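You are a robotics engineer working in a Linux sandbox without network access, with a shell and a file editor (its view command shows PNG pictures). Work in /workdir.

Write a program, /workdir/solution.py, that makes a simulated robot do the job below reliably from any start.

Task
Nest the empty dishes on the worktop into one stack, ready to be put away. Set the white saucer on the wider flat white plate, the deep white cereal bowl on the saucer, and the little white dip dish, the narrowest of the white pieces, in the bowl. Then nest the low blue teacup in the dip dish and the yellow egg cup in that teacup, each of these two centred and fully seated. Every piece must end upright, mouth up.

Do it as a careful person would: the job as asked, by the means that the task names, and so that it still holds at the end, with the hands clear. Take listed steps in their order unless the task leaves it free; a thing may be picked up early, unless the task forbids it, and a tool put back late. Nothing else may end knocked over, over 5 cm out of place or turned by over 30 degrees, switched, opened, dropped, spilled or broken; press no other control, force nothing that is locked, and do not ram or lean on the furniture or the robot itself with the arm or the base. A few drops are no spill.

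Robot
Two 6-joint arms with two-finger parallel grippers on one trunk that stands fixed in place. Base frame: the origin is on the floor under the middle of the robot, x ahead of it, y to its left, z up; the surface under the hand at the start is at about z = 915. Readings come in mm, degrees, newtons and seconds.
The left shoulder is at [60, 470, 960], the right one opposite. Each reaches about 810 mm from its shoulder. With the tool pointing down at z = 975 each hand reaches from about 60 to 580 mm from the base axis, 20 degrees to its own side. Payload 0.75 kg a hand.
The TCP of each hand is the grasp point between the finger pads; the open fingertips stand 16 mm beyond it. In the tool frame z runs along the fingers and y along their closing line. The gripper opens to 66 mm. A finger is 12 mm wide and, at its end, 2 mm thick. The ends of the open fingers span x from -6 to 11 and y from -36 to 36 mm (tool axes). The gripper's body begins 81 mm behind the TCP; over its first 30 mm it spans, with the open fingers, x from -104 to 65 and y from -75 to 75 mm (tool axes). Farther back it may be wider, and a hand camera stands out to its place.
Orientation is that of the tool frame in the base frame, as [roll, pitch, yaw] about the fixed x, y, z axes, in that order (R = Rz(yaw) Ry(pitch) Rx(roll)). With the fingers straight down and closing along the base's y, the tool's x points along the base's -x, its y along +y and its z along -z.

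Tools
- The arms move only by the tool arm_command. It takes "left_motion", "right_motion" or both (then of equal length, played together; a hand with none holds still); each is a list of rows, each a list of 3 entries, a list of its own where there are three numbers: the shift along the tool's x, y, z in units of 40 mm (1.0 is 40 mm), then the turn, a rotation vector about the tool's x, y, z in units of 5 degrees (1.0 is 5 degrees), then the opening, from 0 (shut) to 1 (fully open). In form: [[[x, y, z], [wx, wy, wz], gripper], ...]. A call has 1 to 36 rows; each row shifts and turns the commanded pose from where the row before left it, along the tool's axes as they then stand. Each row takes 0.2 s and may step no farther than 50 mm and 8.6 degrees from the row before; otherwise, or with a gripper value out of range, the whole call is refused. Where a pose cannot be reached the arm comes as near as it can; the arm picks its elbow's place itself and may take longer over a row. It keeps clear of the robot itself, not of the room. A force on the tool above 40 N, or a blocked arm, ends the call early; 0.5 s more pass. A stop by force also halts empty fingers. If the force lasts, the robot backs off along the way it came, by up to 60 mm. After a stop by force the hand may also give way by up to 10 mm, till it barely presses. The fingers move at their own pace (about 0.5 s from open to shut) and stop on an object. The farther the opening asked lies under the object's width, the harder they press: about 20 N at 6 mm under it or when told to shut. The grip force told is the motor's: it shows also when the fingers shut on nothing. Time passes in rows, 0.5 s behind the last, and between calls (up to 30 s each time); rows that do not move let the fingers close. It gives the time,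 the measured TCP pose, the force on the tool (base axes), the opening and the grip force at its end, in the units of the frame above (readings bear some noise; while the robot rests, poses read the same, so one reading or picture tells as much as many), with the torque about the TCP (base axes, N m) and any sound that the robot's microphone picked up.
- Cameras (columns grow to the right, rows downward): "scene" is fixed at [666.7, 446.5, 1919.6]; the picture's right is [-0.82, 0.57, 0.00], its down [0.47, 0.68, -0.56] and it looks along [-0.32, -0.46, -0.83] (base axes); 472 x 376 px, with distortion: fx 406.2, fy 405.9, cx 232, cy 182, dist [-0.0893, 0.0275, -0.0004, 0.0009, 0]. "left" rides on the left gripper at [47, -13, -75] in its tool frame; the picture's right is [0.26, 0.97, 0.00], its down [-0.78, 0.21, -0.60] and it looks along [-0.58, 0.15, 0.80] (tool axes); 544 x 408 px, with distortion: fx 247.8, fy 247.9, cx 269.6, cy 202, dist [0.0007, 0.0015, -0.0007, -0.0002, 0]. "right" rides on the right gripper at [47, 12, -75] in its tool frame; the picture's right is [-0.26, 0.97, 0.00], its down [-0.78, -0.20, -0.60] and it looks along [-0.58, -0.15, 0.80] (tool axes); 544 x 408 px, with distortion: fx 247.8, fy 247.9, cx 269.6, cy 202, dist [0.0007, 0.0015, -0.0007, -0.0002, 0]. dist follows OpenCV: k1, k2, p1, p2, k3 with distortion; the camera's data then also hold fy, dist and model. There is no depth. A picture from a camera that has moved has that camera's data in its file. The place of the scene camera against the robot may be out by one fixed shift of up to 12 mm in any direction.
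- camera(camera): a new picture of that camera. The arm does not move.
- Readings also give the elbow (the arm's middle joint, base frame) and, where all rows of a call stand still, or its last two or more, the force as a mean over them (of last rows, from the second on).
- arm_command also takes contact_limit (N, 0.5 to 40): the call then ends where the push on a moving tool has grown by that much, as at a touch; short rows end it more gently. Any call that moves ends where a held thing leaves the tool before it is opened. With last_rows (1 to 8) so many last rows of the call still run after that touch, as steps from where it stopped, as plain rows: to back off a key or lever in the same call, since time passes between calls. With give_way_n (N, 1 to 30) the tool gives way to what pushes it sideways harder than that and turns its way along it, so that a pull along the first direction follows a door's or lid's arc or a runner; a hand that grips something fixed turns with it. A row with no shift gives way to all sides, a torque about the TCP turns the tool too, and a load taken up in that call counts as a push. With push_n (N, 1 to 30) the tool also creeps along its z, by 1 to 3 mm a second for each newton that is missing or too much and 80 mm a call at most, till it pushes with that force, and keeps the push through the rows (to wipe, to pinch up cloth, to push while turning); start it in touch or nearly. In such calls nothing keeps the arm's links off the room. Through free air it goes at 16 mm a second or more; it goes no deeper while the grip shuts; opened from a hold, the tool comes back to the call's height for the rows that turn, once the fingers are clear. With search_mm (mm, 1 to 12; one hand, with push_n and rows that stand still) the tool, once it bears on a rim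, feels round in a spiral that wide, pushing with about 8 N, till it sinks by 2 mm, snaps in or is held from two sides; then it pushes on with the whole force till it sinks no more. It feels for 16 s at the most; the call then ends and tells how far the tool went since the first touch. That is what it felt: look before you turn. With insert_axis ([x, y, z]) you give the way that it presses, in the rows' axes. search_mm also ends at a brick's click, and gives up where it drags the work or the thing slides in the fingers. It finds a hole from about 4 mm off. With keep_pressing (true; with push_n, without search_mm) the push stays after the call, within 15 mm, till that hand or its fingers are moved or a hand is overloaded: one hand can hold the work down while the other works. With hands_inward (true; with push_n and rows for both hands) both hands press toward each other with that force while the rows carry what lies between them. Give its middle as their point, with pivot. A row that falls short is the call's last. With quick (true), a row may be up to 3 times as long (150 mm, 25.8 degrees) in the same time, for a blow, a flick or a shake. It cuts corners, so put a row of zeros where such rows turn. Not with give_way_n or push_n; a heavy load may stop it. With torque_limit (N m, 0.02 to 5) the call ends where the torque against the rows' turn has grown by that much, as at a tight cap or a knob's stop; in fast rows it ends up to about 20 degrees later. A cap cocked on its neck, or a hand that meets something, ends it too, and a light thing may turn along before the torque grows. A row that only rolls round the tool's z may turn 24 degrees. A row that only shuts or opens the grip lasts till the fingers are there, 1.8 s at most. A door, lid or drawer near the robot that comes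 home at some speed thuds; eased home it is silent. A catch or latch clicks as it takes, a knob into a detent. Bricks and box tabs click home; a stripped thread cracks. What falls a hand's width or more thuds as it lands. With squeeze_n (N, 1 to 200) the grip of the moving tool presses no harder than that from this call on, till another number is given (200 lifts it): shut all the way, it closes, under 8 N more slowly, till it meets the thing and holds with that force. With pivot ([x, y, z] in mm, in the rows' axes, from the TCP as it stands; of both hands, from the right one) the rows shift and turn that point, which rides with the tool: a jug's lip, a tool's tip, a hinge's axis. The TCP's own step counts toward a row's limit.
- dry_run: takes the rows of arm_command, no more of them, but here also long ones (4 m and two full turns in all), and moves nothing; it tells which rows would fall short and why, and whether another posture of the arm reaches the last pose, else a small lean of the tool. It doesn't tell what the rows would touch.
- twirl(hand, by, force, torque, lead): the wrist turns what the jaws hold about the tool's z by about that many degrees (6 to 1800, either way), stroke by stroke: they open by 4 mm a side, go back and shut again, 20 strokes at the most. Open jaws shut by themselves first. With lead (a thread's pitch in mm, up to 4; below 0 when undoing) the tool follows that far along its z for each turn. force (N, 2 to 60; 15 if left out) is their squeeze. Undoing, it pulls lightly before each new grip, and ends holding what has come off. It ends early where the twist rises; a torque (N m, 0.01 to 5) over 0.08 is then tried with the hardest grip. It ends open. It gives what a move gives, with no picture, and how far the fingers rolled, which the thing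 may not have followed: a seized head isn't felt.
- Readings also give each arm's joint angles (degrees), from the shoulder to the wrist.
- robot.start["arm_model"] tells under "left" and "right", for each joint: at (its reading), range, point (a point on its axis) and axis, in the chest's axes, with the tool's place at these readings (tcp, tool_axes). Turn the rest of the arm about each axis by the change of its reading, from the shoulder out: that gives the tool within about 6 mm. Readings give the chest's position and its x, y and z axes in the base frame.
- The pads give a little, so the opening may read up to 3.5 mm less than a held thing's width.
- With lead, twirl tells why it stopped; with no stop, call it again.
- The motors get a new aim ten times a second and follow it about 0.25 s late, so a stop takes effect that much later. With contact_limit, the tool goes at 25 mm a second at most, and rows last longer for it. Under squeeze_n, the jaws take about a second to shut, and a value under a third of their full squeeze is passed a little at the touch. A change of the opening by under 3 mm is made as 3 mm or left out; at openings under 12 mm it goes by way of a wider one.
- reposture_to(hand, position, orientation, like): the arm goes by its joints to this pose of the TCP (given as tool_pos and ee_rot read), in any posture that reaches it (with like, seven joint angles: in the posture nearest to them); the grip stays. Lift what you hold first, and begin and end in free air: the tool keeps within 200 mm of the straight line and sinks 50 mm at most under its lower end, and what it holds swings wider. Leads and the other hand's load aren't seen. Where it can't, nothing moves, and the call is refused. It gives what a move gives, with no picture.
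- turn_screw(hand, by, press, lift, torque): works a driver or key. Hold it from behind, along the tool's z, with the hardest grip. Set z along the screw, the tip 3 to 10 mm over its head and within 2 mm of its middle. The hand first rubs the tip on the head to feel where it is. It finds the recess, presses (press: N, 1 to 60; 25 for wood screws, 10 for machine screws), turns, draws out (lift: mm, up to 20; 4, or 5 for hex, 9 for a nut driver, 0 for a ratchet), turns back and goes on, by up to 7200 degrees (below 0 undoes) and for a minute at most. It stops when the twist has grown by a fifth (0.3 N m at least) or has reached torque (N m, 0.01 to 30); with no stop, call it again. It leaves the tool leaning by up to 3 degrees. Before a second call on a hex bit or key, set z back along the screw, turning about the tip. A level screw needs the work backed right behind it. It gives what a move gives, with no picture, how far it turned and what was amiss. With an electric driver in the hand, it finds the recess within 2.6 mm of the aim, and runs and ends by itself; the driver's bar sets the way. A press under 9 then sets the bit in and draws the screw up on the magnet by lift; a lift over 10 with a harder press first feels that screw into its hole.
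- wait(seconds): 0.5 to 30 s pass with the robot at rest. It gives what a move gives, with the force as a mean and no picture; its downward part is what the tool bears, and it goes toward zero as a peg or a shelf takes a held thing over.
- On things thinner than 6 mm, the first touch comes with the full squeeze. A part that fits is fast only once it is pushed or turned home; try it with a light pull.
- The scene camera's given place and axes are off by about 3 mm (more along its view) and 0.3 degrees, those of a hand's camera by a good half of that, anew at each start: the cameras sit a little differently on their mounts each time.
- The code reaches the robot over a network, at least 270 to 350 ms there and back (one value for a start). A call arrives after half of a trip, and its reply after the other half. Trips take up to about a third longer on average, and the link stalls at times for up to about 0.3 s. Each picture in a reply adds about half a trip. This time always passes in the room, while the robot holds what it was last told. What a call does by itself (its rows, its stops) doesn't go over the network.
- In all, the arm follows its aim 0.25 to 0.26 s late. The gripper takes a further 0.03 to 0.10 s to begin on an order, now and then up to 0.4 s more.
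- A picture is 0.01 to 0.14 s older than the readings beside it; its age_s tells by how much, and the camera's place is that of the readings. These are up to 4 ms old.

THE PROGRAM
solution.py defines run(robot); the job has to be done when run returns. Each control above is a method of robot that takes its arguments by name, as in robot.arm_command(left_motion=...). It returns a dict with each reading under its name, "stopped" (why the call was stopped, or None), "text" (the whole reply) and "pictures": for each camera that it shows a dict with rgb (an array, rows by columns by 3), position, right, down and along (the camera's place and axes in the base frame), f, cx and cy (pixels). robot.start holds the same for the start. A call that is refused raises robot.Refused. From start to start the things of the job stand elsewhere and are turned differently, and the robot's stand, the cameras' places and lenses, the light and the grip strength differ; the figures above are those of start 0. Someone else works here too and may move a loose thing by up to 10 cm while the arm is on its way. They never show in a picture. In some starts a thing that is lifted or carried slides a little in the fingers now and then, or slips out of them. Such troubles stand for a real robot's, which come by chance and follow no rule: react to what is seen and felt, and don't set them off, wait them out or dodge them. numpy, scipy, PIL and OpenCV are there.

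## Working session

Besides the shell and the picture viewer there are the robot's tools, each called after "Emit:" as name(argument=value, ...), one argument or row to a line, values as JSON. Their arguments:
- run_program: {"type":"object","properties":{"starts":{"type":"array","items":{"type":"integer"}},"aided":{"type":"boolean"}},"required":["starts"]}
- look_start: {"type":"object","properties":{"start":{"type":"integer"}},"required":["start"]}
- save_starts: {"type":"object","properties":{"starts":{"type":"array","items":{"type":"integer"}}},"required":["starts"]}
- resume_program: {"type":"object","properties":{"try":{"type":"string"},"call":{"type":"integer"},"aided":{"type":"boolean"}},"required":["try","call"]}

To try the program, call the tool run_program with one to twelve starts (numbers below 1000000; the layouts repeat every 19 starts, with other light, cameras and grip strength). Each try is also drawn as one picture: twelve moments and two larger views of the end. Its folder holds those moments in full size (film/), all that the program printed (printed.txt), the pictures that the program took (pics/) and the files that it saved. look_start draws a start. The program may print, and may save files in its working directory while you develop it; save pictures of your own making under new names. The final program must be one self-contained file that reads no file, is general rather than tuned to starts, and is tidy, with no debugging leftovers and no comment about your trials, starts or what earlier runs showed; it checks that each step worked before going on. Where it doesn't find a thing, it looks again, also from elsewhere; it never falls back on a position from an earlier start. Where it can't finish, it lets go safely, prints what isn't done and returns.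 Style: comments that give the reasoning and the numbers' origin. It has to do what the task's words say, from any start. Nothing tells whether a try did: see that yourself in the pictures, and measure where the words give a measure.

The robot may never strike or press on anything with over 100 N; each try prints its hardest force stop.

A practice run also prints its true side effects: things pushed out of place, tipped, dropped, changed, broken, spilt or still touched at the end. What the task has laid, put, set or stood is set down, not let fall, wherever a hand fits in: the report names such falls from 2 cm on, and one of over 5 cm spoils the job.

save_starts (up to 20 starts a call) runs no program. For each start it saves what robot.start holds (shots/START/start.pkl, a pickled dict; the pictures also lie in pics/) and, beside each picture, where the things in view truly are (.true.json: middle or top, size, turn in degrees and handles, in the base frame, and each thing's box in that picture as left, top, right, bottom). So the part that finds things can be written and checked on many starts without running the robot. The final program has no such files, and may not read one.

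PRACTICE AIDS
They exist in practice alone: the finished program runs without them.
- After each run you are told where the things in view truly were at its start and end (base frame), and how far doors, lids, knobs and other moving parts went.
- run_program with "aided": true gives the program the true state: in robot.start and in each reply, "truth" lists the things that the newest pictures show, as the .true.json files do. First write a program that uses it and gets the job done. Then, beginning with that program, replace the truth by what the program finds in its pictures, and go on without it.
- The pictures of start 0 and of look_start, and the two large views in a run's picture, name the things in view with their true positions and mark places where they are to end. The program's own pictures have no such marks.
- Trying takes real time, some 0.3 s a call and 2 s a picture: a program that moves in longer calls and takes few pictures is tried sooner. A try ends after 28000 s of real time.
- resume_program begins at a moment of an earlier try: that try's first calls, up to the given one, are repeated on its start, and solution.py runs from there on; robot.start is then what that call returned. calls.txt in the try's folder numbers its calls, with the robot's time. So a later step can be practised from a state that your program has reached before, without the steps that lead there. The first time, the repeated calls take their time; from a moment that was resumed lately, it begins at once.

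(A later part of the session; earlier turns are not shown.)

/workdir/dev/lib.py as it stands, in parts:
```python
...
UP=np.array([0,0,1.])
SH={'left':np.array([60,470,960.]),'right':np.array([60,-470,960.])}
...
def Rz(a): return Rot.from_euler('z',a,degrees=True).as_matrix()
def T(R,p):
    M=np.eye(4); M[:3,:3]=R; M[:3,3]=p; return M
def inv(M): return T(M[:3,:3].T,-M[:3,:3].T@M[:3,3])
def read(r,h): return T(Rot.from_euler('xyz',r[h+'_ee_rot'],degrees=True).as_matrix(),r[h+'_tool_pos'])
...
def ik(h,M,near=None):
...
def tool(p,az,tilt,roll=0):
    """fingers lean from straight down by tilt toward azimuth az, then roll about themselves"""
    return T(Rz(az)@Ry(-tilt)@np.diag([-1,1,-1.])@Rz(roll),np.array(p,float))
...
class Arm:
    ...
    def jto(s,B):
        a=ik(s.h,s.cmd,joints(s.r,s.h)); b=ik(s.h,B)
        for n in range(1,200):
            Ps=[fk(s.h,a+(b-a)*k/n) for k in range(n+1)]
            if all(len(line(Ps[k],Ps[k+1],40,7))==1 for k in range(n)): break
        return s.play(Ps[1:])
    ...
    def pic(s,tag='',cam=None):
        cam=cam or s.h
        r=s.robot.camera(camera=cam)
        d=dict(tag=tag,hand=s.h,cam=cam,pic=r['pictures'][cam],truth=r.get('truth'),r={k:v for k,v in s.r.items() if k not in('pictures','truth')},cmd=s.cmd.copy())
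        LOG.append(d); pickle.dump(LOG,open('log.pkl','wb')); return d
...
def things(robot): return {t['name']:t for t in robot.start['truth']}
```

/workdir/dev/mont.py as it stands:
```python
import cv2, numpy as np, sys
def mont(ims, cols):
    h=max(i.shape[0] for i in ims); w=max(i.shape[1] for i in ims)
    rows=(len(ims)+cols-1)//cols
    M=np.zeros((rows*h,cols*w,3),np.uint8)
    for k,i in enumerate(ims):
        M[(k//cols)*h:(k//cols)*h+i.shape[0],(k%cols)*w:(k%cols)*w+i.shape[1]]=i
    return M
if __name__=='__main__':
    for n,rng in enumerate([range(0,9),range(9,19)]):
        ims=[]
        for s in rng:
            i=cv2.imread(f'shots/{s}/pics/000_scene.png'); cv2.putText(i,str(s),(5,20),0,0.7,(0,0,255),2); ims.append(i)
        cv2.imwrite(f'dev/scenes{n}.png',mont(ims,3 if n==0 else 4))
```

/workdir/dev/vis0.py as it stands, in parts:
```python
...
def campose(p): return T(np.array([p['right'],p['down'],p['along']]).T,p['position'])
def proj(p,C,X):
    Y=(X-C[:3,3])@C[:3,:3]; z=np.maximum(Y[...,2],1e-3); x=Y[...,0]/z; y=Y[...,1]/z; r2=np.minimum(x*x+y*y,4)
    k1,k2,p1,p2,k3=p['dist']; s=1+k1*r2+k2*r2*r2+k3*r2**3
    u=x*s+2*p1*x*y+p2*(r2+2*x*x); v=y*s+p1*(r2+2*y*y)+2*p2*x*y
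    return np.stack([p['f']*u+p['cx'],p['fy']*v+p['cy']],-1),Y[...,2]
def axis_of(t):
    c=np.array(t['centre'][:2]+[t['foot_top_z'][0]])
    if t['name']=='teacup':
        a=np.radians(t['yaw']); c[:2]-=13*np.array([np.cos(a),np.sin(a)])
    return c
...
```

Emit:
run_program(
  starts=[0],
  aided=true,
)

```text
start 0: the program ran to its end; ended at 63 s after 32 calls; force stops 0; side effects: none; picture: runs/004_start0/film.png
truly, at the start (base frame, mm): saucer middle [435.0, 256.0, 925.0], turned 111.0 degrees; side plate middle [312.0, -138.0, 925.0], turned 7.0 degrees; cereal bowl middle [364.0, -496.0, 949.0], turned -12.0 degrees; dip dish middle [497.0, -333.0, 930.0], turned 86.0 degrees; teacup middle [485.0, 70.0, 946.0], turned -159.0 degrees; egg cup middle [666.0, -251.0, 946.0], turned -85.0 degrees; dish brush middle [530.0, 530.0, 935.0], turned 88.0 degrees
truly, at the end (base frame, mm): saucer middle [435.0, 256.0, 925.0], turned 111.0 degrees; side plate middle [312.0, -138.0, 925.0], turned 7.0 degrees; cereal bowl middle [364.0, -496.0, 949.0], turned -12.0 degrees; dip dish middle [497.0, -333.0, 930.0], turned 86.0 degrees; teacup middle [485.0, 70.0, 946.0], turned -159.0 degrees; egg cup middle [666.0, -251.0, 946.0], turned -85.0 degrees; kettle switch middle [678.0, -494.0, 953.0], turned to 0.0 degrees (shut 0.0, open 14.0)
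truly, parts that move: top drawer slides from 0 (shut) to 575 (open) mm: 0 at the start, 0 to 0 on the way, 0 at the end; kettle lid turns from 0 (shut) to 82 (open) degrees: -0 at the start, -0 to -0 on the way, -0 at the end; kettle switch turns from 0 (shut) to 14 (open) degrees: 0 at the start, 0 to 0 on the way, 0 at the end
None [57.9 32.5 48.   0.  99.5 57.9] [ 57.9  32.1  48.4  -0.2 100.   57.8] [-1.6 -3.4  1.8]
g1 [-31.3  -7.4 116.4 -58.8  53.9  88.2] [-31.3  -7.5 115.7 -57.5  54.1  87.5] [1.6 1.6 1.8]
None [ 57.9  32.5  48.    0.   99.5 -32.1] [ 58.   32.6  47.6  -0.3  99.8 -31.8] [-0.1 -0.3  1.4]
None [-23.8 -45.4 139.1 -13.   25.   14.7] [-24.2 -44.6 138.7 -12.7  25.2  15.1] [ 0.9 -2.5 -1.4]
None [-27.8 -36.8 155.1  82.4  -2.  -81.3] [-27.6 -36.9 154.8  48.3  -1.4 -46.9] [3.6 3.1 4.4]
saucer [-28.5 -22.1 158.3   4.2 -18.3  -3.3] [-28.  -22.3 157.7   4.9 -17.6  -3.5] [2.7 1.1 3.6]
None [-27.8 -44.4 138.7  -4.8  23.8   5.5] [-28.3 -43.6 139.6  -2.8  23.    3.6] [ 0.8  0.3 -9.7]
None [-52.6 -17.7 121.2   9.1  14.7 -10. ] [-52.4 -17.7 121.7  10.4  14.8 -10.9] [ 0.8  3.3 -4.7]
None [-44.4   2.  121.1   6.2  -5.1  -5.9] [-44.4   2.  121.2   5.6  -4.3  -4.5] [-1.5  1.8 -2.6]
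cup [-44.4   8.2 124.7   2.2 -15.   -1.8] [-44.3   7.9 124.    1.9 -13.8  -0.9] [ 1.3 -0.1  4.1]
None [-44.4  -5.6 109.2  -2.2  14.4   2.5] [-44.6  -3.8 109.4  -0.   14.8   0.9] [  1.9  -1.7 -18.1]
None [  0.  -19.5  90.6   0.  108.9   0. ] [ -0.4 -18.9  91.3  -0.1 108.2  -0. ] [ 2.8 -1.9 -6.3]
None [ 33.5 -47.7 140.   36.6  32.8 -42.5] [ 33.4 -47.1 139.5  37.   33.5 -43.1] [-0.3  1.5  0.2]
None [ 42.3 -38.4 155.9  84.3  11.2 -90.3] [ 42.1 -38.8 155.5  87.7  11.4 -93.8] [1.1 0.8 6.9]
plate [ 42.3 -28.1 162.3 -36.4 -19.1  28.8] [ 42.3 -28.8 161.9 -35.3 -19.   28.3] [2.5 0.5 6.5]
None [ 42.3 -45.7 139.2  25.   27.3 -28.6] [ 42.4 -45.2 140.2  25.1  26.6 -28.7] [ 0.1 -0.6 -8.9]
None [ 16.1 -29.3 130.3   5.7  17.1  -6.3] [ 16.  -30.1 131.    7.6  17.5  -8. ] [-5.3  0.3 -2.2]
None [ 34.5 -13.5 133.9 -85.8  30.1 103. ] [ 34.5 -14.2 133.4 -84.4  30.1 102.4] [-0.4  0.   5.9]
dip [ 35.9  -4.8 141.9  68.4 -33.8 -45.7] [ 35.9  -5.4 141.3  68.5 -33.  -45.7] [1.4 3.7 6.3]
None [ 35.9 -21.4 124.4 -60.1  36.7  73.2] [ 35.7 -20.4 124.9 -59.2  36.2  72.7] [ -0.3   1.1 -11.7]
None [ 64.  -29.6 130.5 -61.8  88.4 101.4] [ 63.9 -28.9 130.1 -61.5  87.8 101.5] [ 1.3  3.7 -1.5]
bowl [ 64.1 -22.5 157.2 -66.8  73.4 132.3] [ 63.8 -23.3 156.4 -66.6  73.7 131.9] [1.6 1.4 5.5]
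```

```bash
cd /workdir; python3 - <<'E'
import sys,pickle,cv2,numpy as np
sys.path.insert(0,'dev')
from mont import mont
L=pickle.load(open('runs/004_start0/log.pkl','rb'))
ims=[]
for d in L:
    i=d['pic']['rgb'][::-1,::-1,::-1].copy()
    if d['tag'][0]=='g': i=(255*(i/255.)**0.6).astype(np.uint8)
    cv2.putText(i,d['tag'],(5,20),0,0.7,(0,0,255),2); ims.append(i)
cv2.imwrite('dev/v.png',mont(ims,3))
E
```

```text
(no output)
```

View /workdir/dev/v.png

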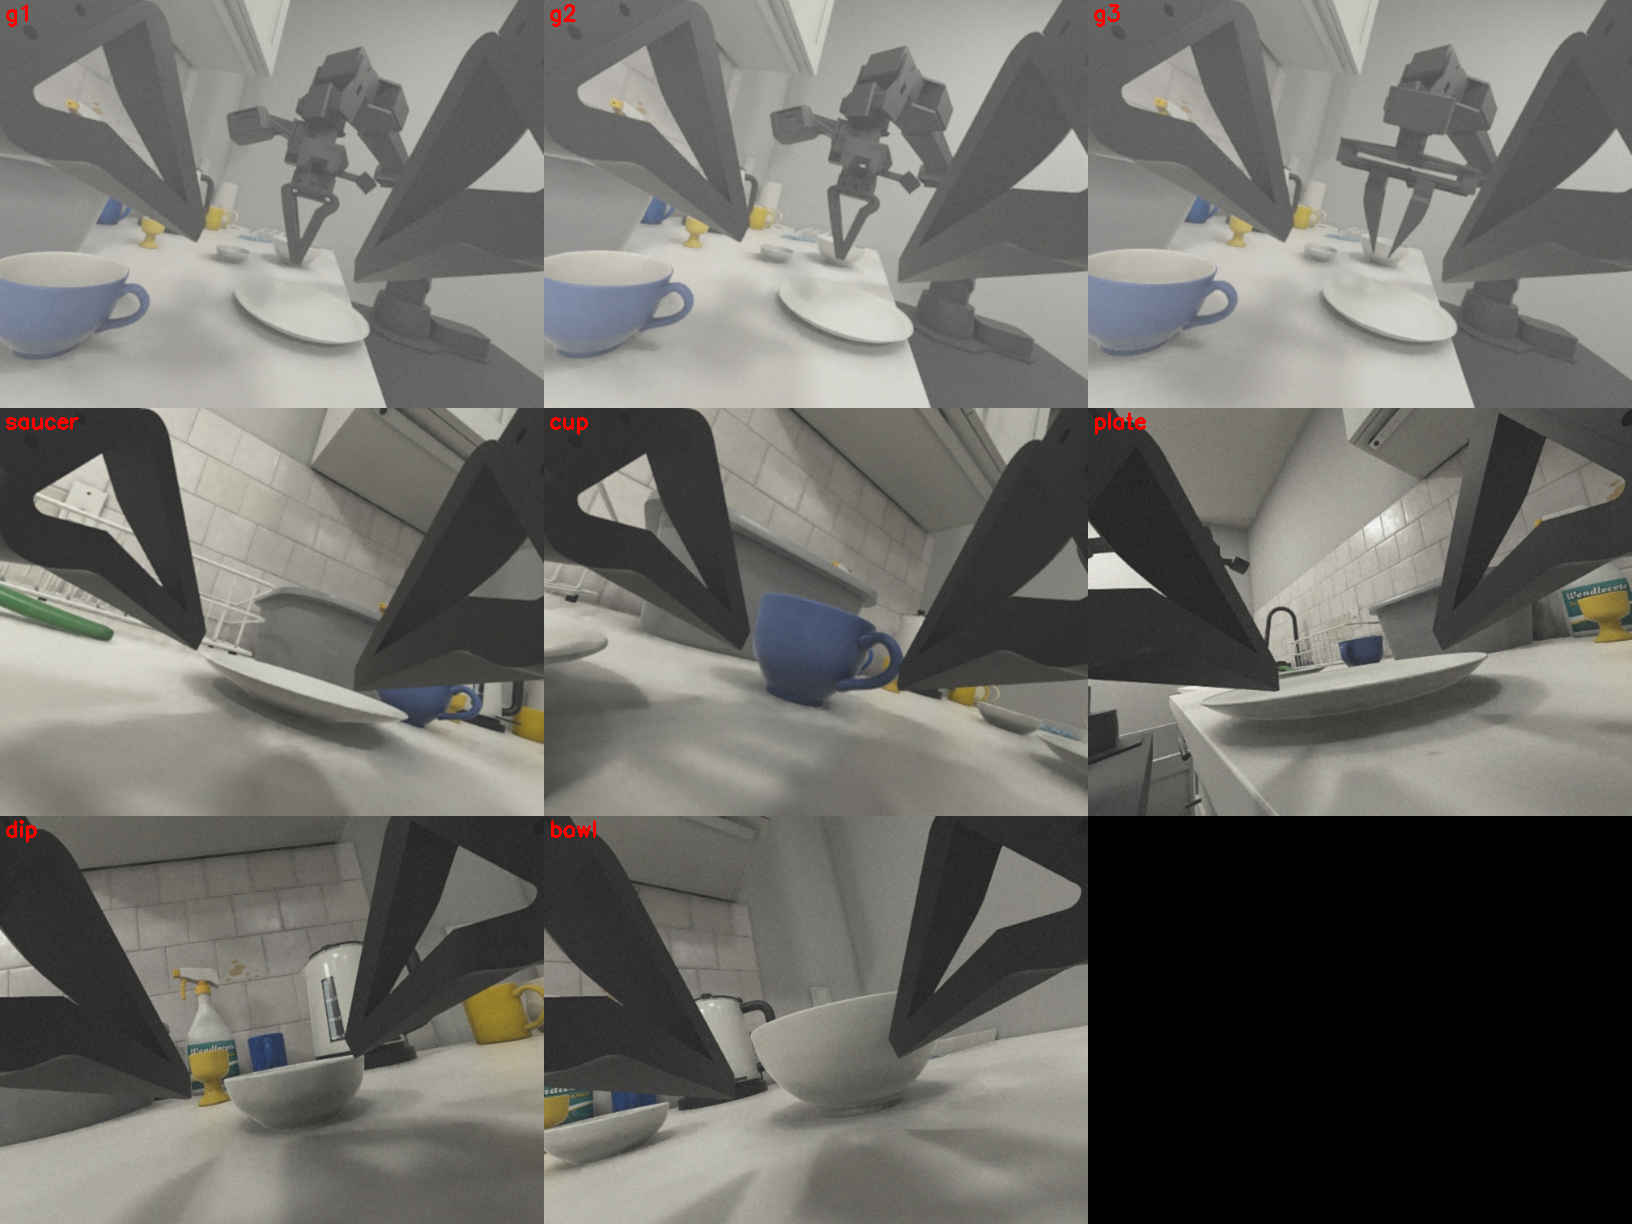

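```bash
cd /workdir; cat > dev/rect.py <<'E'
import sys; sys.path.insert(0,'dev')
from vis0 import *
L={d['tag']:d for d in pickle.load(open('runs/004_start0/log.pkl','rb'))}
L.update({d['tag']:d for d in pickle.load(open('runs/003_start0/log.pkl','rb'))})
th={}
for d in L.values():
    for t in d['truth']: th[t['name']]=t
ims=[]
for tag,n,roll in [('saucer','saucer',-3),('plate','side plate',4),('bowl','cereal bowl',4),('dip','dip dish',4),('cup','teacup',-3),('r7','egg cup',4)]:
    p=L[tag]['pic']; C=campose(p); M=read(L[tag]['r'],L[tag]['hand']); C=M@T(Rz(roll),[0,0,0])@inv(M)@C
    c=axis_of(th[n]); v=c-C[:3,3]; print(tag,C[2,3]-915,np.hypot(*v[:2])); v[2]=0; v/=np.linalg.norm(v); u=np.cross(v,UP)
    s=4 if n in('saucer','side plate','cereal bowl') else 6
    W,H=880,420
    X,Z=np.meshgrid((np.arange(W)-W/2)/s*(1 if n!='side plate' else 1),(H-30-np.arange(H))/s if s==6 else (H-80-np.arange(H))/s)
    uv,_=proj(p,C,c+X[...,None]*u+Z[...,None]*UP)
    i=cv2.remap(np.ascontiguousarray(p['rgb'][:,:,::-1]),uv[...,0].astype('f4'),uv[...,1].astype('f4'),cv2.INTER_CUBIC)
    i=np.clip((i.astype(float)-30)*1.6,0,255).astype(np.uint8)
    for x in range(-100,101,10):
        for z in range(0,80,10):
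            cv2.circle(i,(int(W/2+x*s),int((H-30 if s==6 else H-80)-z*s)),2 if x==0 or z==0 else 1,(0,0,255),-1)
    ims.append(i)
cv2.imwrite('dev/v.png',mont(ims,2))
E
python3 dev/rect.py
```

```text
saucer 31.468905373116513 191.37318991411294
plate 34.05382309065283 202.41851474830926
bowl 39.29090079950265 200.2720496758226
dip 35.44213776631807 153.57591297448667
cup 32.0370110851818 181.54937532582537
r7 70.74045149889753 140.40813112392914
```

View /workdir/dev/v.png

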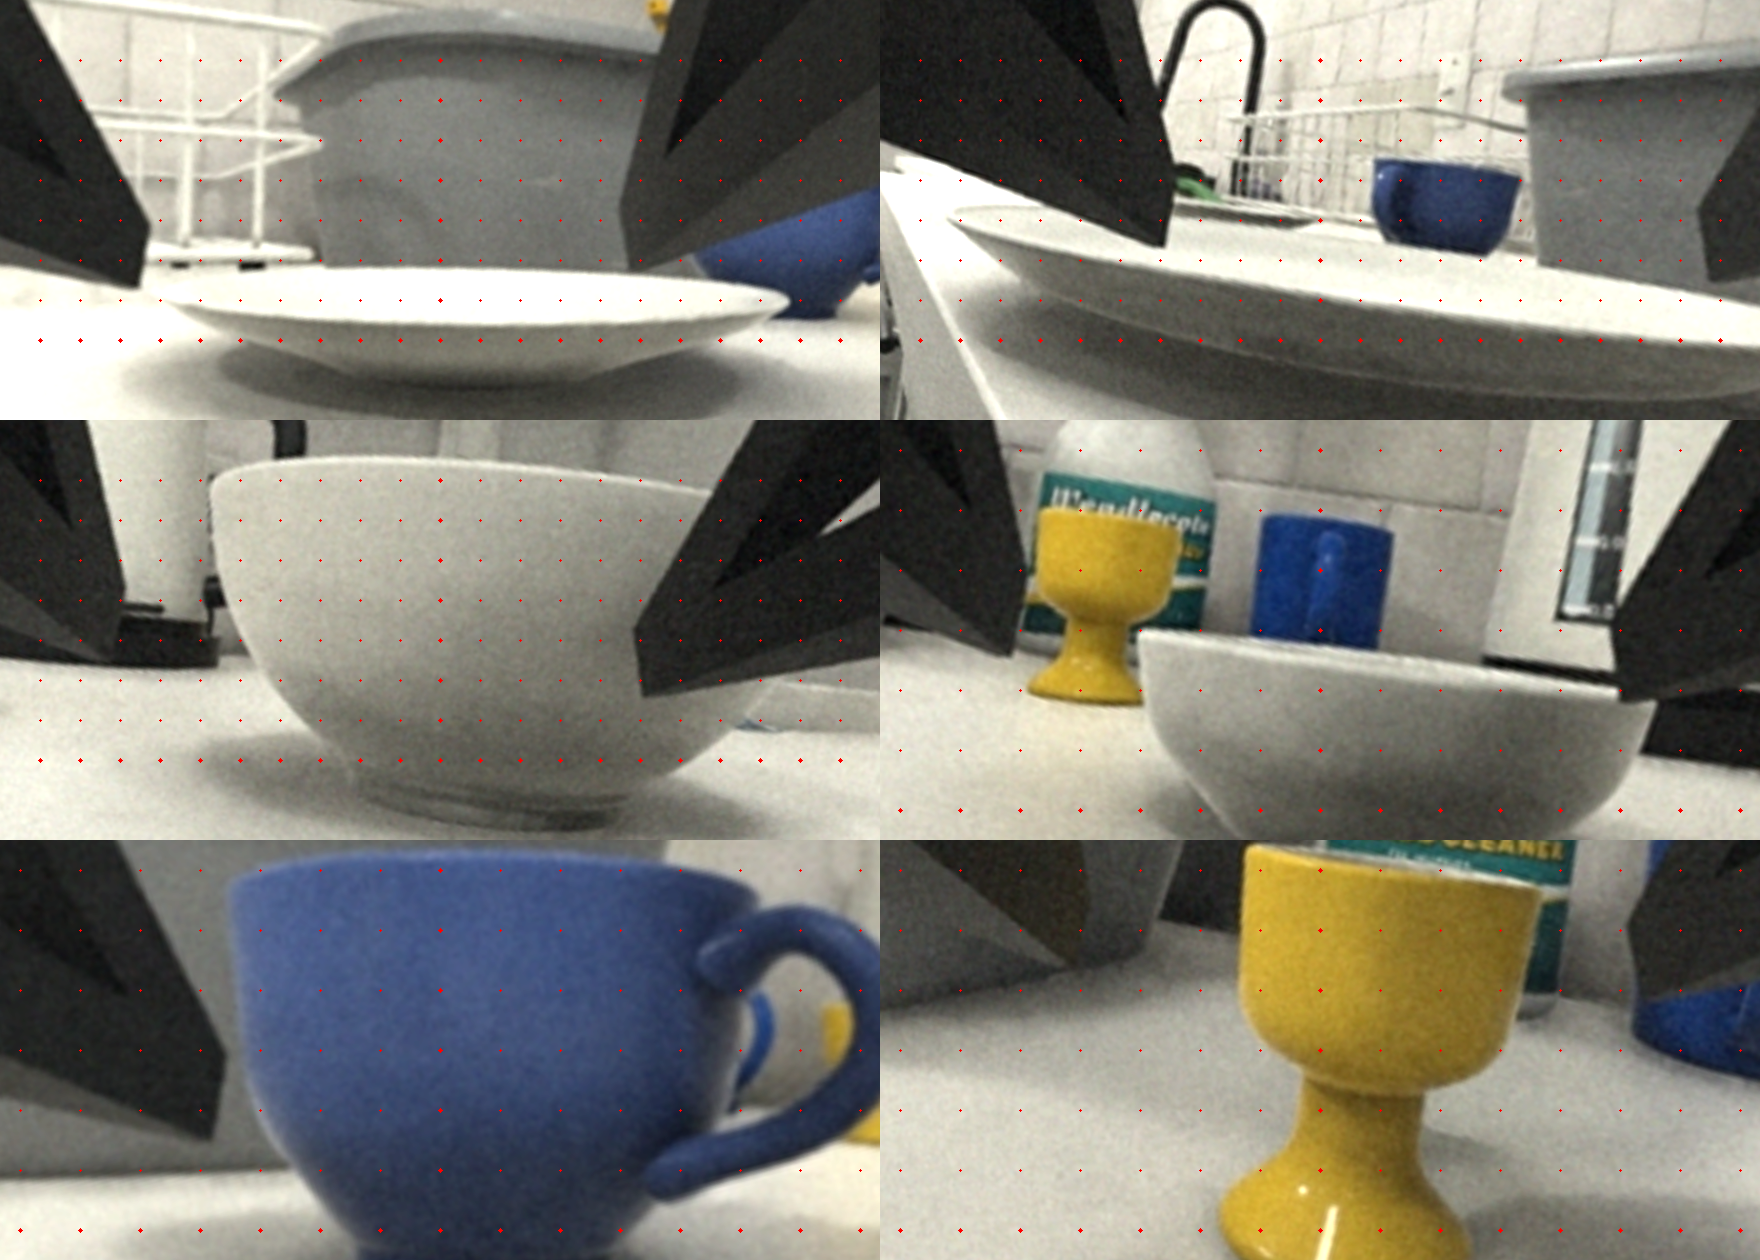

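```bash
cd /workdir; cat >> dev/lib.py <<'E'
def camT(robot,h):
    p=robot.start['pictures'][h]
    C=T(np.array([p['right'],p['down'],p['along']]).T,p['position'])
    return inv(read(robot.start,h))@C
def look_pose(h,X,target,dist,tilts=(0,10,20,30,40,50),px=(0.02,0.0),daz=0,roll=0):
    ray=X[:3,:3]@np.array([px[0],px[1],1.]); ray/=np.linalg.norm(ray)
    d=target-SH[h]; az=np.degrees(np.arctan2(d[1],d[0]))+daz
    for t in tilts:
        M=tool([0,0,0],az,t,roll); M[:3,3]=target-M[:3,:3]@(X[:3,3]+ray*dist)
        q=ik(h,M)
        if q is not None and 40<q[2]<170 and abs(q[4])<122 and M[2,3]>1005: return M
E
cat > solution.py <<'E'
import sys; sys.path.insert(0,'/workdir/dev')
from lib import *
H={'saucer':20,'side plate':20,'cereal bowl':68,'dip dish':30,'teacup':62,'egg cup':62}
def run(robot):
    th=things(robot); A={h:Arm(robot,h) for h in SH}
    rng=np.random.default_rng(int(th['saucer']['centre'][0]))
    for h in SH: A[h].jto(tool([250,SH[h][1],1170],0,0))
    A['left'].pic('scene','scene')
    for h in SH:
        X=camT(robot,h)
        for n in H:
            c=np.array(th[n]['centre']); c[2]=915+H[n]
            D=np.linalg.norm((c-SH[h])[:2])
            if D>(900 if n=='side plate' else 720 if n!='egg cup' else 790): continue
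            for k,dist in enumerate([rng.uniform(190,260),rng.uniform(300,380)]):
                M=look_pose(h,X,c,dist,tilts=np.arange(rng.uniform(-5,15),55,5),px=(rng.uniform(-.05,.1),rng.uniform(-.35,.1)),roll=rng.uniform(-15,15))
                if M is None: continue
                if M[2,3]<1060 and k==0:
                    U=M.copy(); U[:3,3]+=[0,0,40]
                    if ik(h,U) is not None: A[h].jto(U)
                A[h].jto(M); A[h].pic(f'{h[0]}{n[:3]}{k}')
        A[h].jto(tool([250,SH[h][1],1170],0,0))
E
```

```text
(no output)
```

Emit:
run_program(
  starts=[21,23,26,28,31,34,36,37],
  aided=true,
)

```text
start 21: the program crashed; ended at 0 s after 1 calls; force stops 0; side effects: none; picture: runs/005_start21/film.png
truly, at the start (base frame, mm): saucer middle [315.0, 353.0, 925.0], turned 67.0 degrees; side plate middle [408.0, -22.0, 925.0], turned 173.0 degrees; cereal bowl middle [386.0, -251.0, 949.0], turned 170.0 degrees; dip dish middle [577.0, -387.0, 930.0], turned -128.0 degrees; teacup middle [427.0, 163.0, 946.0], turned -161.0 degrees; egg cup middle [674.0, -140.0, 946.0], turned 126.0 degrees
truly, at the end (base frame, mm): saucer middle [315.0, 353.0, 925.0], turned 67.0 degrees; side plate middle [408.0, -22.0, 925.0], turned 173.0 degrees; cereal bowl middle [386.0, -251.0, 949.0], turned 170.0 degrees; dip dish middle [577.0, -387.0, 930.0], turned -128.0 degrees; teacup middle [427.0, 163.0, 946.0], turned -161.0 degrees; egg cup middle [674.0, -140.0, 946.0], turned 126.0 degrees
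Traceback (most recent call last):
  File "solution.py", line 7, in run
    for h in SH: A[h].jto(tool([250,SH[h][1],1170],0,0))
                 ~~~~~~~~^^^^^^^^^^^^^^^^^^^^^^^^^^^^^^^
  File "/workdir/dev/lib.py", line 63, in jto
    return s.play(Ps[1:])
           ~~~~~~^^^^^^^^
  File "/workdir/dev/lib.py", line 54, in play
    s.r=s.robot.arm_command(**{s.h+'_motion':rows},**kw)
        ~~~~~~~~~~~~~~~~~~~^^^^^^^^^^^^^^^^^^^^^^^^^^^^^
Refused: 1.0015151515151515 is not a number from 0 to 1

start 23: the program ran to its end; ended at 51 s after 36 calls; force stops 0; side effects: none; picture: runs/005_start23/film.png
truly, at the start (base frame, mm): saucer middle [402.0, 337.0, 925.0], turned -142.0 degrees; side plate middle [449.0, 23.0, 925.0], turned -158.0 degrees; cereal bowl middle [402.0, -330.0, 949.0], turned -113.0 degrees; dip dish middle [669.0, -256.0, 930.0], turned -94.0 degrees; teacup middle [590.0, 300.0, 946.0], turned 63.0 degrees; egg cup middle [695.0, -107.0, 946.0], turned 122.0 degrees
truly, at the end (base frame, mm): saucer middle [402.0, 337.0, 925.0], turned -142.0 degrees; side plate middle [449.0, 23.0, 925.0], turned -158.0 degrees; cereal bowl middle [402.0, -330.0, 949.0], turned -113.0 degrees; dip dish middle [669.0, -256.0, 930.0], turned -94.0 degrees; teacup middle [590.0, 300.0, 946.0], turned 63.0 degrees; egg cup middle [695.0, -107.0, 946.0], turned 122.0 degrees
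truly, parts that move: kettle switch turns from 0 (shut) to 14 (open) degrees: 0 at the start, 0 to 0 on the way, 0 at the end; kettle lid turns from 0 (shut) to 82 (open) degrees: -0 at the start, -0 to -0 on the way, -0 at the end; spray bottle trigger turns from 0 (shut) to 20 (open) degrees: -0 at the start, -0 to -0 on the way, -0 at the end

start 26: the program crashed; ended at 0 s after 1 calls; force stops 0; side effects: none; picture: runs/005_start26/film.png
truly, at the start (base frame, mm): saucer middle [489.0, 351.0, 925.0], turned 82.0 degrees; side plate middle [416.0, -102.0, 925.0], turned -92.0 degrees; cereal bowl middle [391.0, -316.0, 949.0], turned 74.0 degrees; dip dish middle [560.0, -372.0, 930.0], turned -13.0 degrees; teacup middle [566.0, 187.0, 946.0], turned -31.0 degrees; egg cup middle [687.0, -178.0, 946.0], turned -19.0 degrees
truly, at the end (base frame, mm): saucer middle [489.0, 351.0, 925.0], turned 82.0 degrees; side plate middle [416.0, -102.0, 925.0], turned -92.0 degrees; cereal bowl middle [391.0, -316.0, 949.0], turned 74.0 degrees; dip dish middle [560.0, -372.0, 930.0], turned -13.0 degrees; teacup middle [566.0, 187.0, 946.0], turned -31.0 degrees; egg cup middle [687.0, -178.0, 946.0], turned -19.0 degrees
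Traceback (most recent call last):
  File "solution.py", line 7, in run
    for h in SH: A[h].jto(tool([250,SH[h][1],1170],0,0))
                 ~~~~~~~~^^^^^^^^^^^^^^^^^^^^^^^^^^^^^^^
  File "/workdir/dev/lib.py", line 63, in jto
    return s.play(Ps[1:])
           ~~~~~~^^^^^^^^
  File "/workdir/dev/lib.py", line 54, in play
    s.r=s.robot.arm_command(**{s.h+'_motion':rows},**kw)
        ~~~~~~~~~~~~~~~~~~~^^^^^^^^^^^^^^^^^^^^^^^^^^^^^
Refused: 1.0015151515151515 is not a number from 0 to 1

start 28: the program crashed; ended at 0 s after 1 calls; force stops 0; side effects: none; picture: runs/005_start28/film.png
truly, at the start (base frame, mm): saucer middle [326.0, 157.0, 925.0], turned -6.0 degrees; side plate middle [480.0, -180.0, 925.0], turned -90.0 degrees; cereal bowl middle [400.0, -392.0, 949.0], turned 15.0 degrees; dip dish middle [604.0, -377.0, 930.0], turned -13.0 degrees; teacup middle [560.0, 16.0, 946.0], turned 142.0 degrees; egg cup middle [771.0, -242.0, 946.0], turned 21.0 degrees; dish brush middle [580.0, 480.0, 935.0], turned 88.0 degrees
truly, at the end (base frame, mm): saucer middle [326.0, 157.0, 925.0], turned -6.0 degrees; side plate middle [480.0, -180.0, 925.0], turned -90.0 degrees; cereal bowl middle [400.0, -392.0, 949.0], turned 15.0 degrees; dip dish middle [604.0, -377.0, 930.0], turned -13.0 degrees; teacup middle [560.0, 16.0, 946.0], turned 142.0 degrees; egg cup middle [771.0, -242.0, 946.0], turned 21.0 degrees; dish brush middle [580.0, 480.0, 935.0], turned 88.0 degrees
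Traceback (most recent call last):
  File "solution.py", line 7, in run
    for h in SH: A[h].jto(tool([250,SH[h][1],1170],0,0))
                 ~~~~~~~~^^^^^^^^^^^^^^^^^^^^^^^^^^^^^^^
  File "/workdir/dev/lib.py", line 63, in jto
    return s.play(Ps[1:])
           ~~~~~~^^^^^^^^
  File "/workdir/dev/lib.py", line 54, in play
    s.r=s.robot.arm_command(**{s.h+'_motion':rows},**kw)
        ~~~~~~~~~~~~~~~~~~~^^^^^^^^^^^^^^^^^^^^^^^^^^^^^
Refused: 1.0015151515151515 is not a number from 0 to 1

start 31: the program ran to its end; ended at 50 s after 37 calls; force stops 0; side effects: none; picture: runs/005_start31/film.png
truly, at the start (base frame, mm): saucer middle [530.0, 224.0, 925.0], turned 39.0 degrees; side plate middle [530.0, -130.0, 925.0], turned -90.0 degrees; cereal bowl middle [401.0, -328.0, 949.0], turned 95.0 degrees; dip dish middle [654.0, -334.0, 930.0], turned -174.0 degrees; teacup middle [604.0, 45.0, 946.0], turned -16.0 degrees; egg cup middle [730.0, -209.0, 946.0], turned -62.0 degrees; dish brush middle [630.0, 530.0, 935.0], turned 88.0 degrees
truly, at the end (base frame, mm): saucer middle [530.0, 224.0, 925.0], turned 39.0 degrees; side plate middle [530.0, -130.0, 925.0], turned -90.0 degrees; cereal bowl middle [401.0, -328.0, 949.0], turned 95.0 degrees; dip dish middle [654.0, -334.0, 930.0], turned -174.0 degrees; teacup middle [604.0, 45.0, 946.0], turned -16.0 degrees; egg cup middle [730.0, -209.0, 946.0], turned -62.0 degrees
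truly, parts that move: top drawer slides from 0 (shut) to 575 (open) mm: 0 at the start, 0 to 0 on the way, 0 at the end; kettle switch turns from 0 (shut) to 14 (open) degrees: 0 at the start, 0 to 0 on the way, 0 at the end; kettle lid turns from 0 (shut) to 82 (open) degrees: -0 at the start, -0 to -0 on the way, -0 at the end; spray bottle trigger turns from 0 (shut) to 20 (open) degrees: -0 at the start, -0 to -0 on the way, -0 at the end

start 34: the program ran to its end; ended at 49 s after 36 calls; force stops 0; side effects: none; picture: runs/005_start34/film.png
truly, at the start (base frame, mm): saucer middle [327.0, 396.0, 925.0], turned 73.0 degrees; side plate middle [365.0, 49.0, 925.0], turned -92.0 degrees; cereal bowl middle [358.0, -320.0, 949.0], turned -21.0 degrees; dip dish middle [556.0, -112.0, 930.0], turned -49.0 degrees; teacup middle [519.0, 296.0, 946.0], turned 62.0 degrees; egg cup middle [672.0, -54.0, 946.0], turned -119.0 degrees; blue dish cloth middle [566.0, -636.0, 919.0], its own corners [[584.0, -639.0, 917.0], [485.0, -705.0, 919.0], [631.0, -693.0, 916.0], [623.0, -548.0, 918.0]], 73% lying open; kettle switch middle [678.0, -344.0, 953.0], turned to 0.0 degrees (shut 0.0, open 14.0)
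truly, at the end (base frame, mm): saucer middle [327.0, 396.0, 925.0], turned 73.0 degrees; side plate middle [365.0, 49.0, 925.0], turned -92.0 degrees; cereal bowl middle [358.0, -320.0, 949.0], turned -21.0 degrees; dip dish middle [556.0, -112.0, 930.0], turned -49.0 degrees; teacup middle [519.0, 296.0, 946.0], turned 62.0 degrees; egg cup middle [672.0, -54.0, 946.0], turned -119.0 degrees; dish brush middle [530.0, 680.0, 935.0], turned 88.0 degrees; blue dish cloth middle [566.0, -636.0, 919.0], its own corners [[584.0, -639.0, 917.0], [485.0, -705.0, 919.0], [631.0, -693.0, 916.0], [623.0, -548.0, 918.0]], 73% lying open
truly, parts that move: kettle switch turns from 0 (shut) to 14 (open) degrees: 0 at the start, 0 to 0 on the way, 0 at the end; top drawer slides from 0 (shut) to 575 (open) mm: 0 at the start, 0 to 0 on the way, 0 at the end; kettle lid turns from 0 (shut) to 82 (open) degrees: -0 at the start, -0 to -0 on the way, -0 at the end; spray bottle trigger turns from 0 (shut) to 20 (open) degrees: -0 at the start, -0 to -0 on the way, -0 at the end

start 36: the program ran to its end; ended at 48 s after 37 calls; force stops 0; side effects: none; picture: runs/005_start36/film.png
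truly, at the start (base frame, mm): saucer middle [345.0, 342.0, 925.0], turned 4.0 degrees; side plate middle [463.0, 114.0, 925.0], turned -88.0 degrees; cereal bowl middle [368.0, -183.0, 949.0], turned -118.0 degrees; dip dish middle [549.0, -81.0, 930.0], turned 148.0 degrees; teacup middle [535.0, 297.0, 946.0], turned 106.0 degrees; egg cup middle [670.0, -63.0, 946.0], turned 165.0 degrees; blue dish cloth middle [616.0, -536.0, 919.0], its own corners [[634.0, -539.0, 917.0], [535.0, -605.0, 919.0], [681.0, -593.0, 916.0], [673.0, -448.0, 918.0]], 73% lying open
truly, at the end (base frame, mm): saucer middle [345.0, 342.0, 925.0], turned 4.0 degrees; side plate middle [463.0, 114.0, 925.0], turned -88.0 degrees; cereal bowl middle [368.0, -183.0, 949.0], turned -118.0 degrees; dip dish middle [549.0, -81.0, 930.0], turned 148.0 degrees; teacup middle [535.0, 297.0, 946.0], turned 106.0 degrees; egg cup middle [670.0, -63.0, 946.0], turned 165.0 degrees; blue dish cloth middle [616.0, -536.0, 919.0], its own corners [[634.0, -539.0, 917.0], [535.0, -605.0, 919.0], [681.0, -593.0, 916.0], [673.0, -448.0, 918.0]], 73% lying open
truly, parts that move: kettle switch turns from 0 (shut) to 14 (open) degrees: 0 at the start, 0 to 0 on the way, 0 at the end; kettle lid turns from 0 (shut) to 82 (open) degrees: -0 at the start, -0 to -0 on the way, -0 at the end; spray bottle trigger turns from 0 (shut) to 20 (open) degrees: -0 at the start, -0 to -0 on the way, -0 at the end

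start 37: the program ran to its end; ended at 57 s after 37 calls; force stops 0; side effects: none; picture: runs/005_start37/film.png
truly, at the start (base frame, mm): saucer middle [287.0, 715.0, 925.0], turned 153.0 degrees; side plate middle [373.0, 362.0, 925.0], turned -107.0 degrees; cereal bowl middle [306.0, 68.0, 949.0], turned -52.0 degrees; dip dish middle [531.0, 85.0, 930.0], turned 100.0 degrees; teacup middle [521.0, 648.0, 946.0], turned 36.0 degrees; egg cup middle [634.0, 278.0, 946.0], turned 130.0 degrees; ice cube tray middle [540.0, -520.0, 931.0], turned -88.0 degrees; blue dish cloth middle [566.0, -286.0, 919.0], its own corners [[584.0, -289.0, 917.0], [485.0, -355.0, 919.0], [631.0, -343.0, 916.0], [623.0, -198.0, 918.0]], 73% lying open; teaspoon middle [655.0, -530.0, 922.0], turned -80.0 degrees
truly, at the end (base frame, mm): saucer middle [287.0, 715.0, 925.0], turned 153.0 degrees; side plate middle [373.0, 362.0, 925.0], turned -107.0 degrees; cereal bowl middle [306.0, 68.0, 949.0], turned -52.0 degrees; dip dish middle [531.0, 85.0, 930.0], turned 100.0 degrees; teacup middle [521.0, 648.0, 946.0], turned 36.0 degrees; egg cup middle [634.0, 278.0, 946.0], turned 130.0 degrees; ice cube tray middle [540.0, -520.0, 931.0], turned -88.0 degrees; blue dish cloth middle [566.0, -286.0, 919.0], its own corners [[584.0, -289.0, 917.0], [485.0, -355.0, 919.0], [631.0, -343.0, 916.0], [623.0, -198.0, 918.0]], 73% lying open
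truly, parts that move: kettle switch turns from 0 (shut) to 14 (open) degrees: 0 at the start, 0 to 0 on the way, 0 at the end; kettle lid turns from 0 (shut) to 82 (open) degrees: -0 at the start, -0 to -0 on the way, -0 at the end; top drawer slides from 0 (shut) to 575 (open) mm: 0 at the start, 0 to 0 on the way, 0 at the end; spray bottle trigger turns from 0 (shut) to 20 (open) degrees: -0 at the start, -0 to -0 on the way, -0 at the end
```

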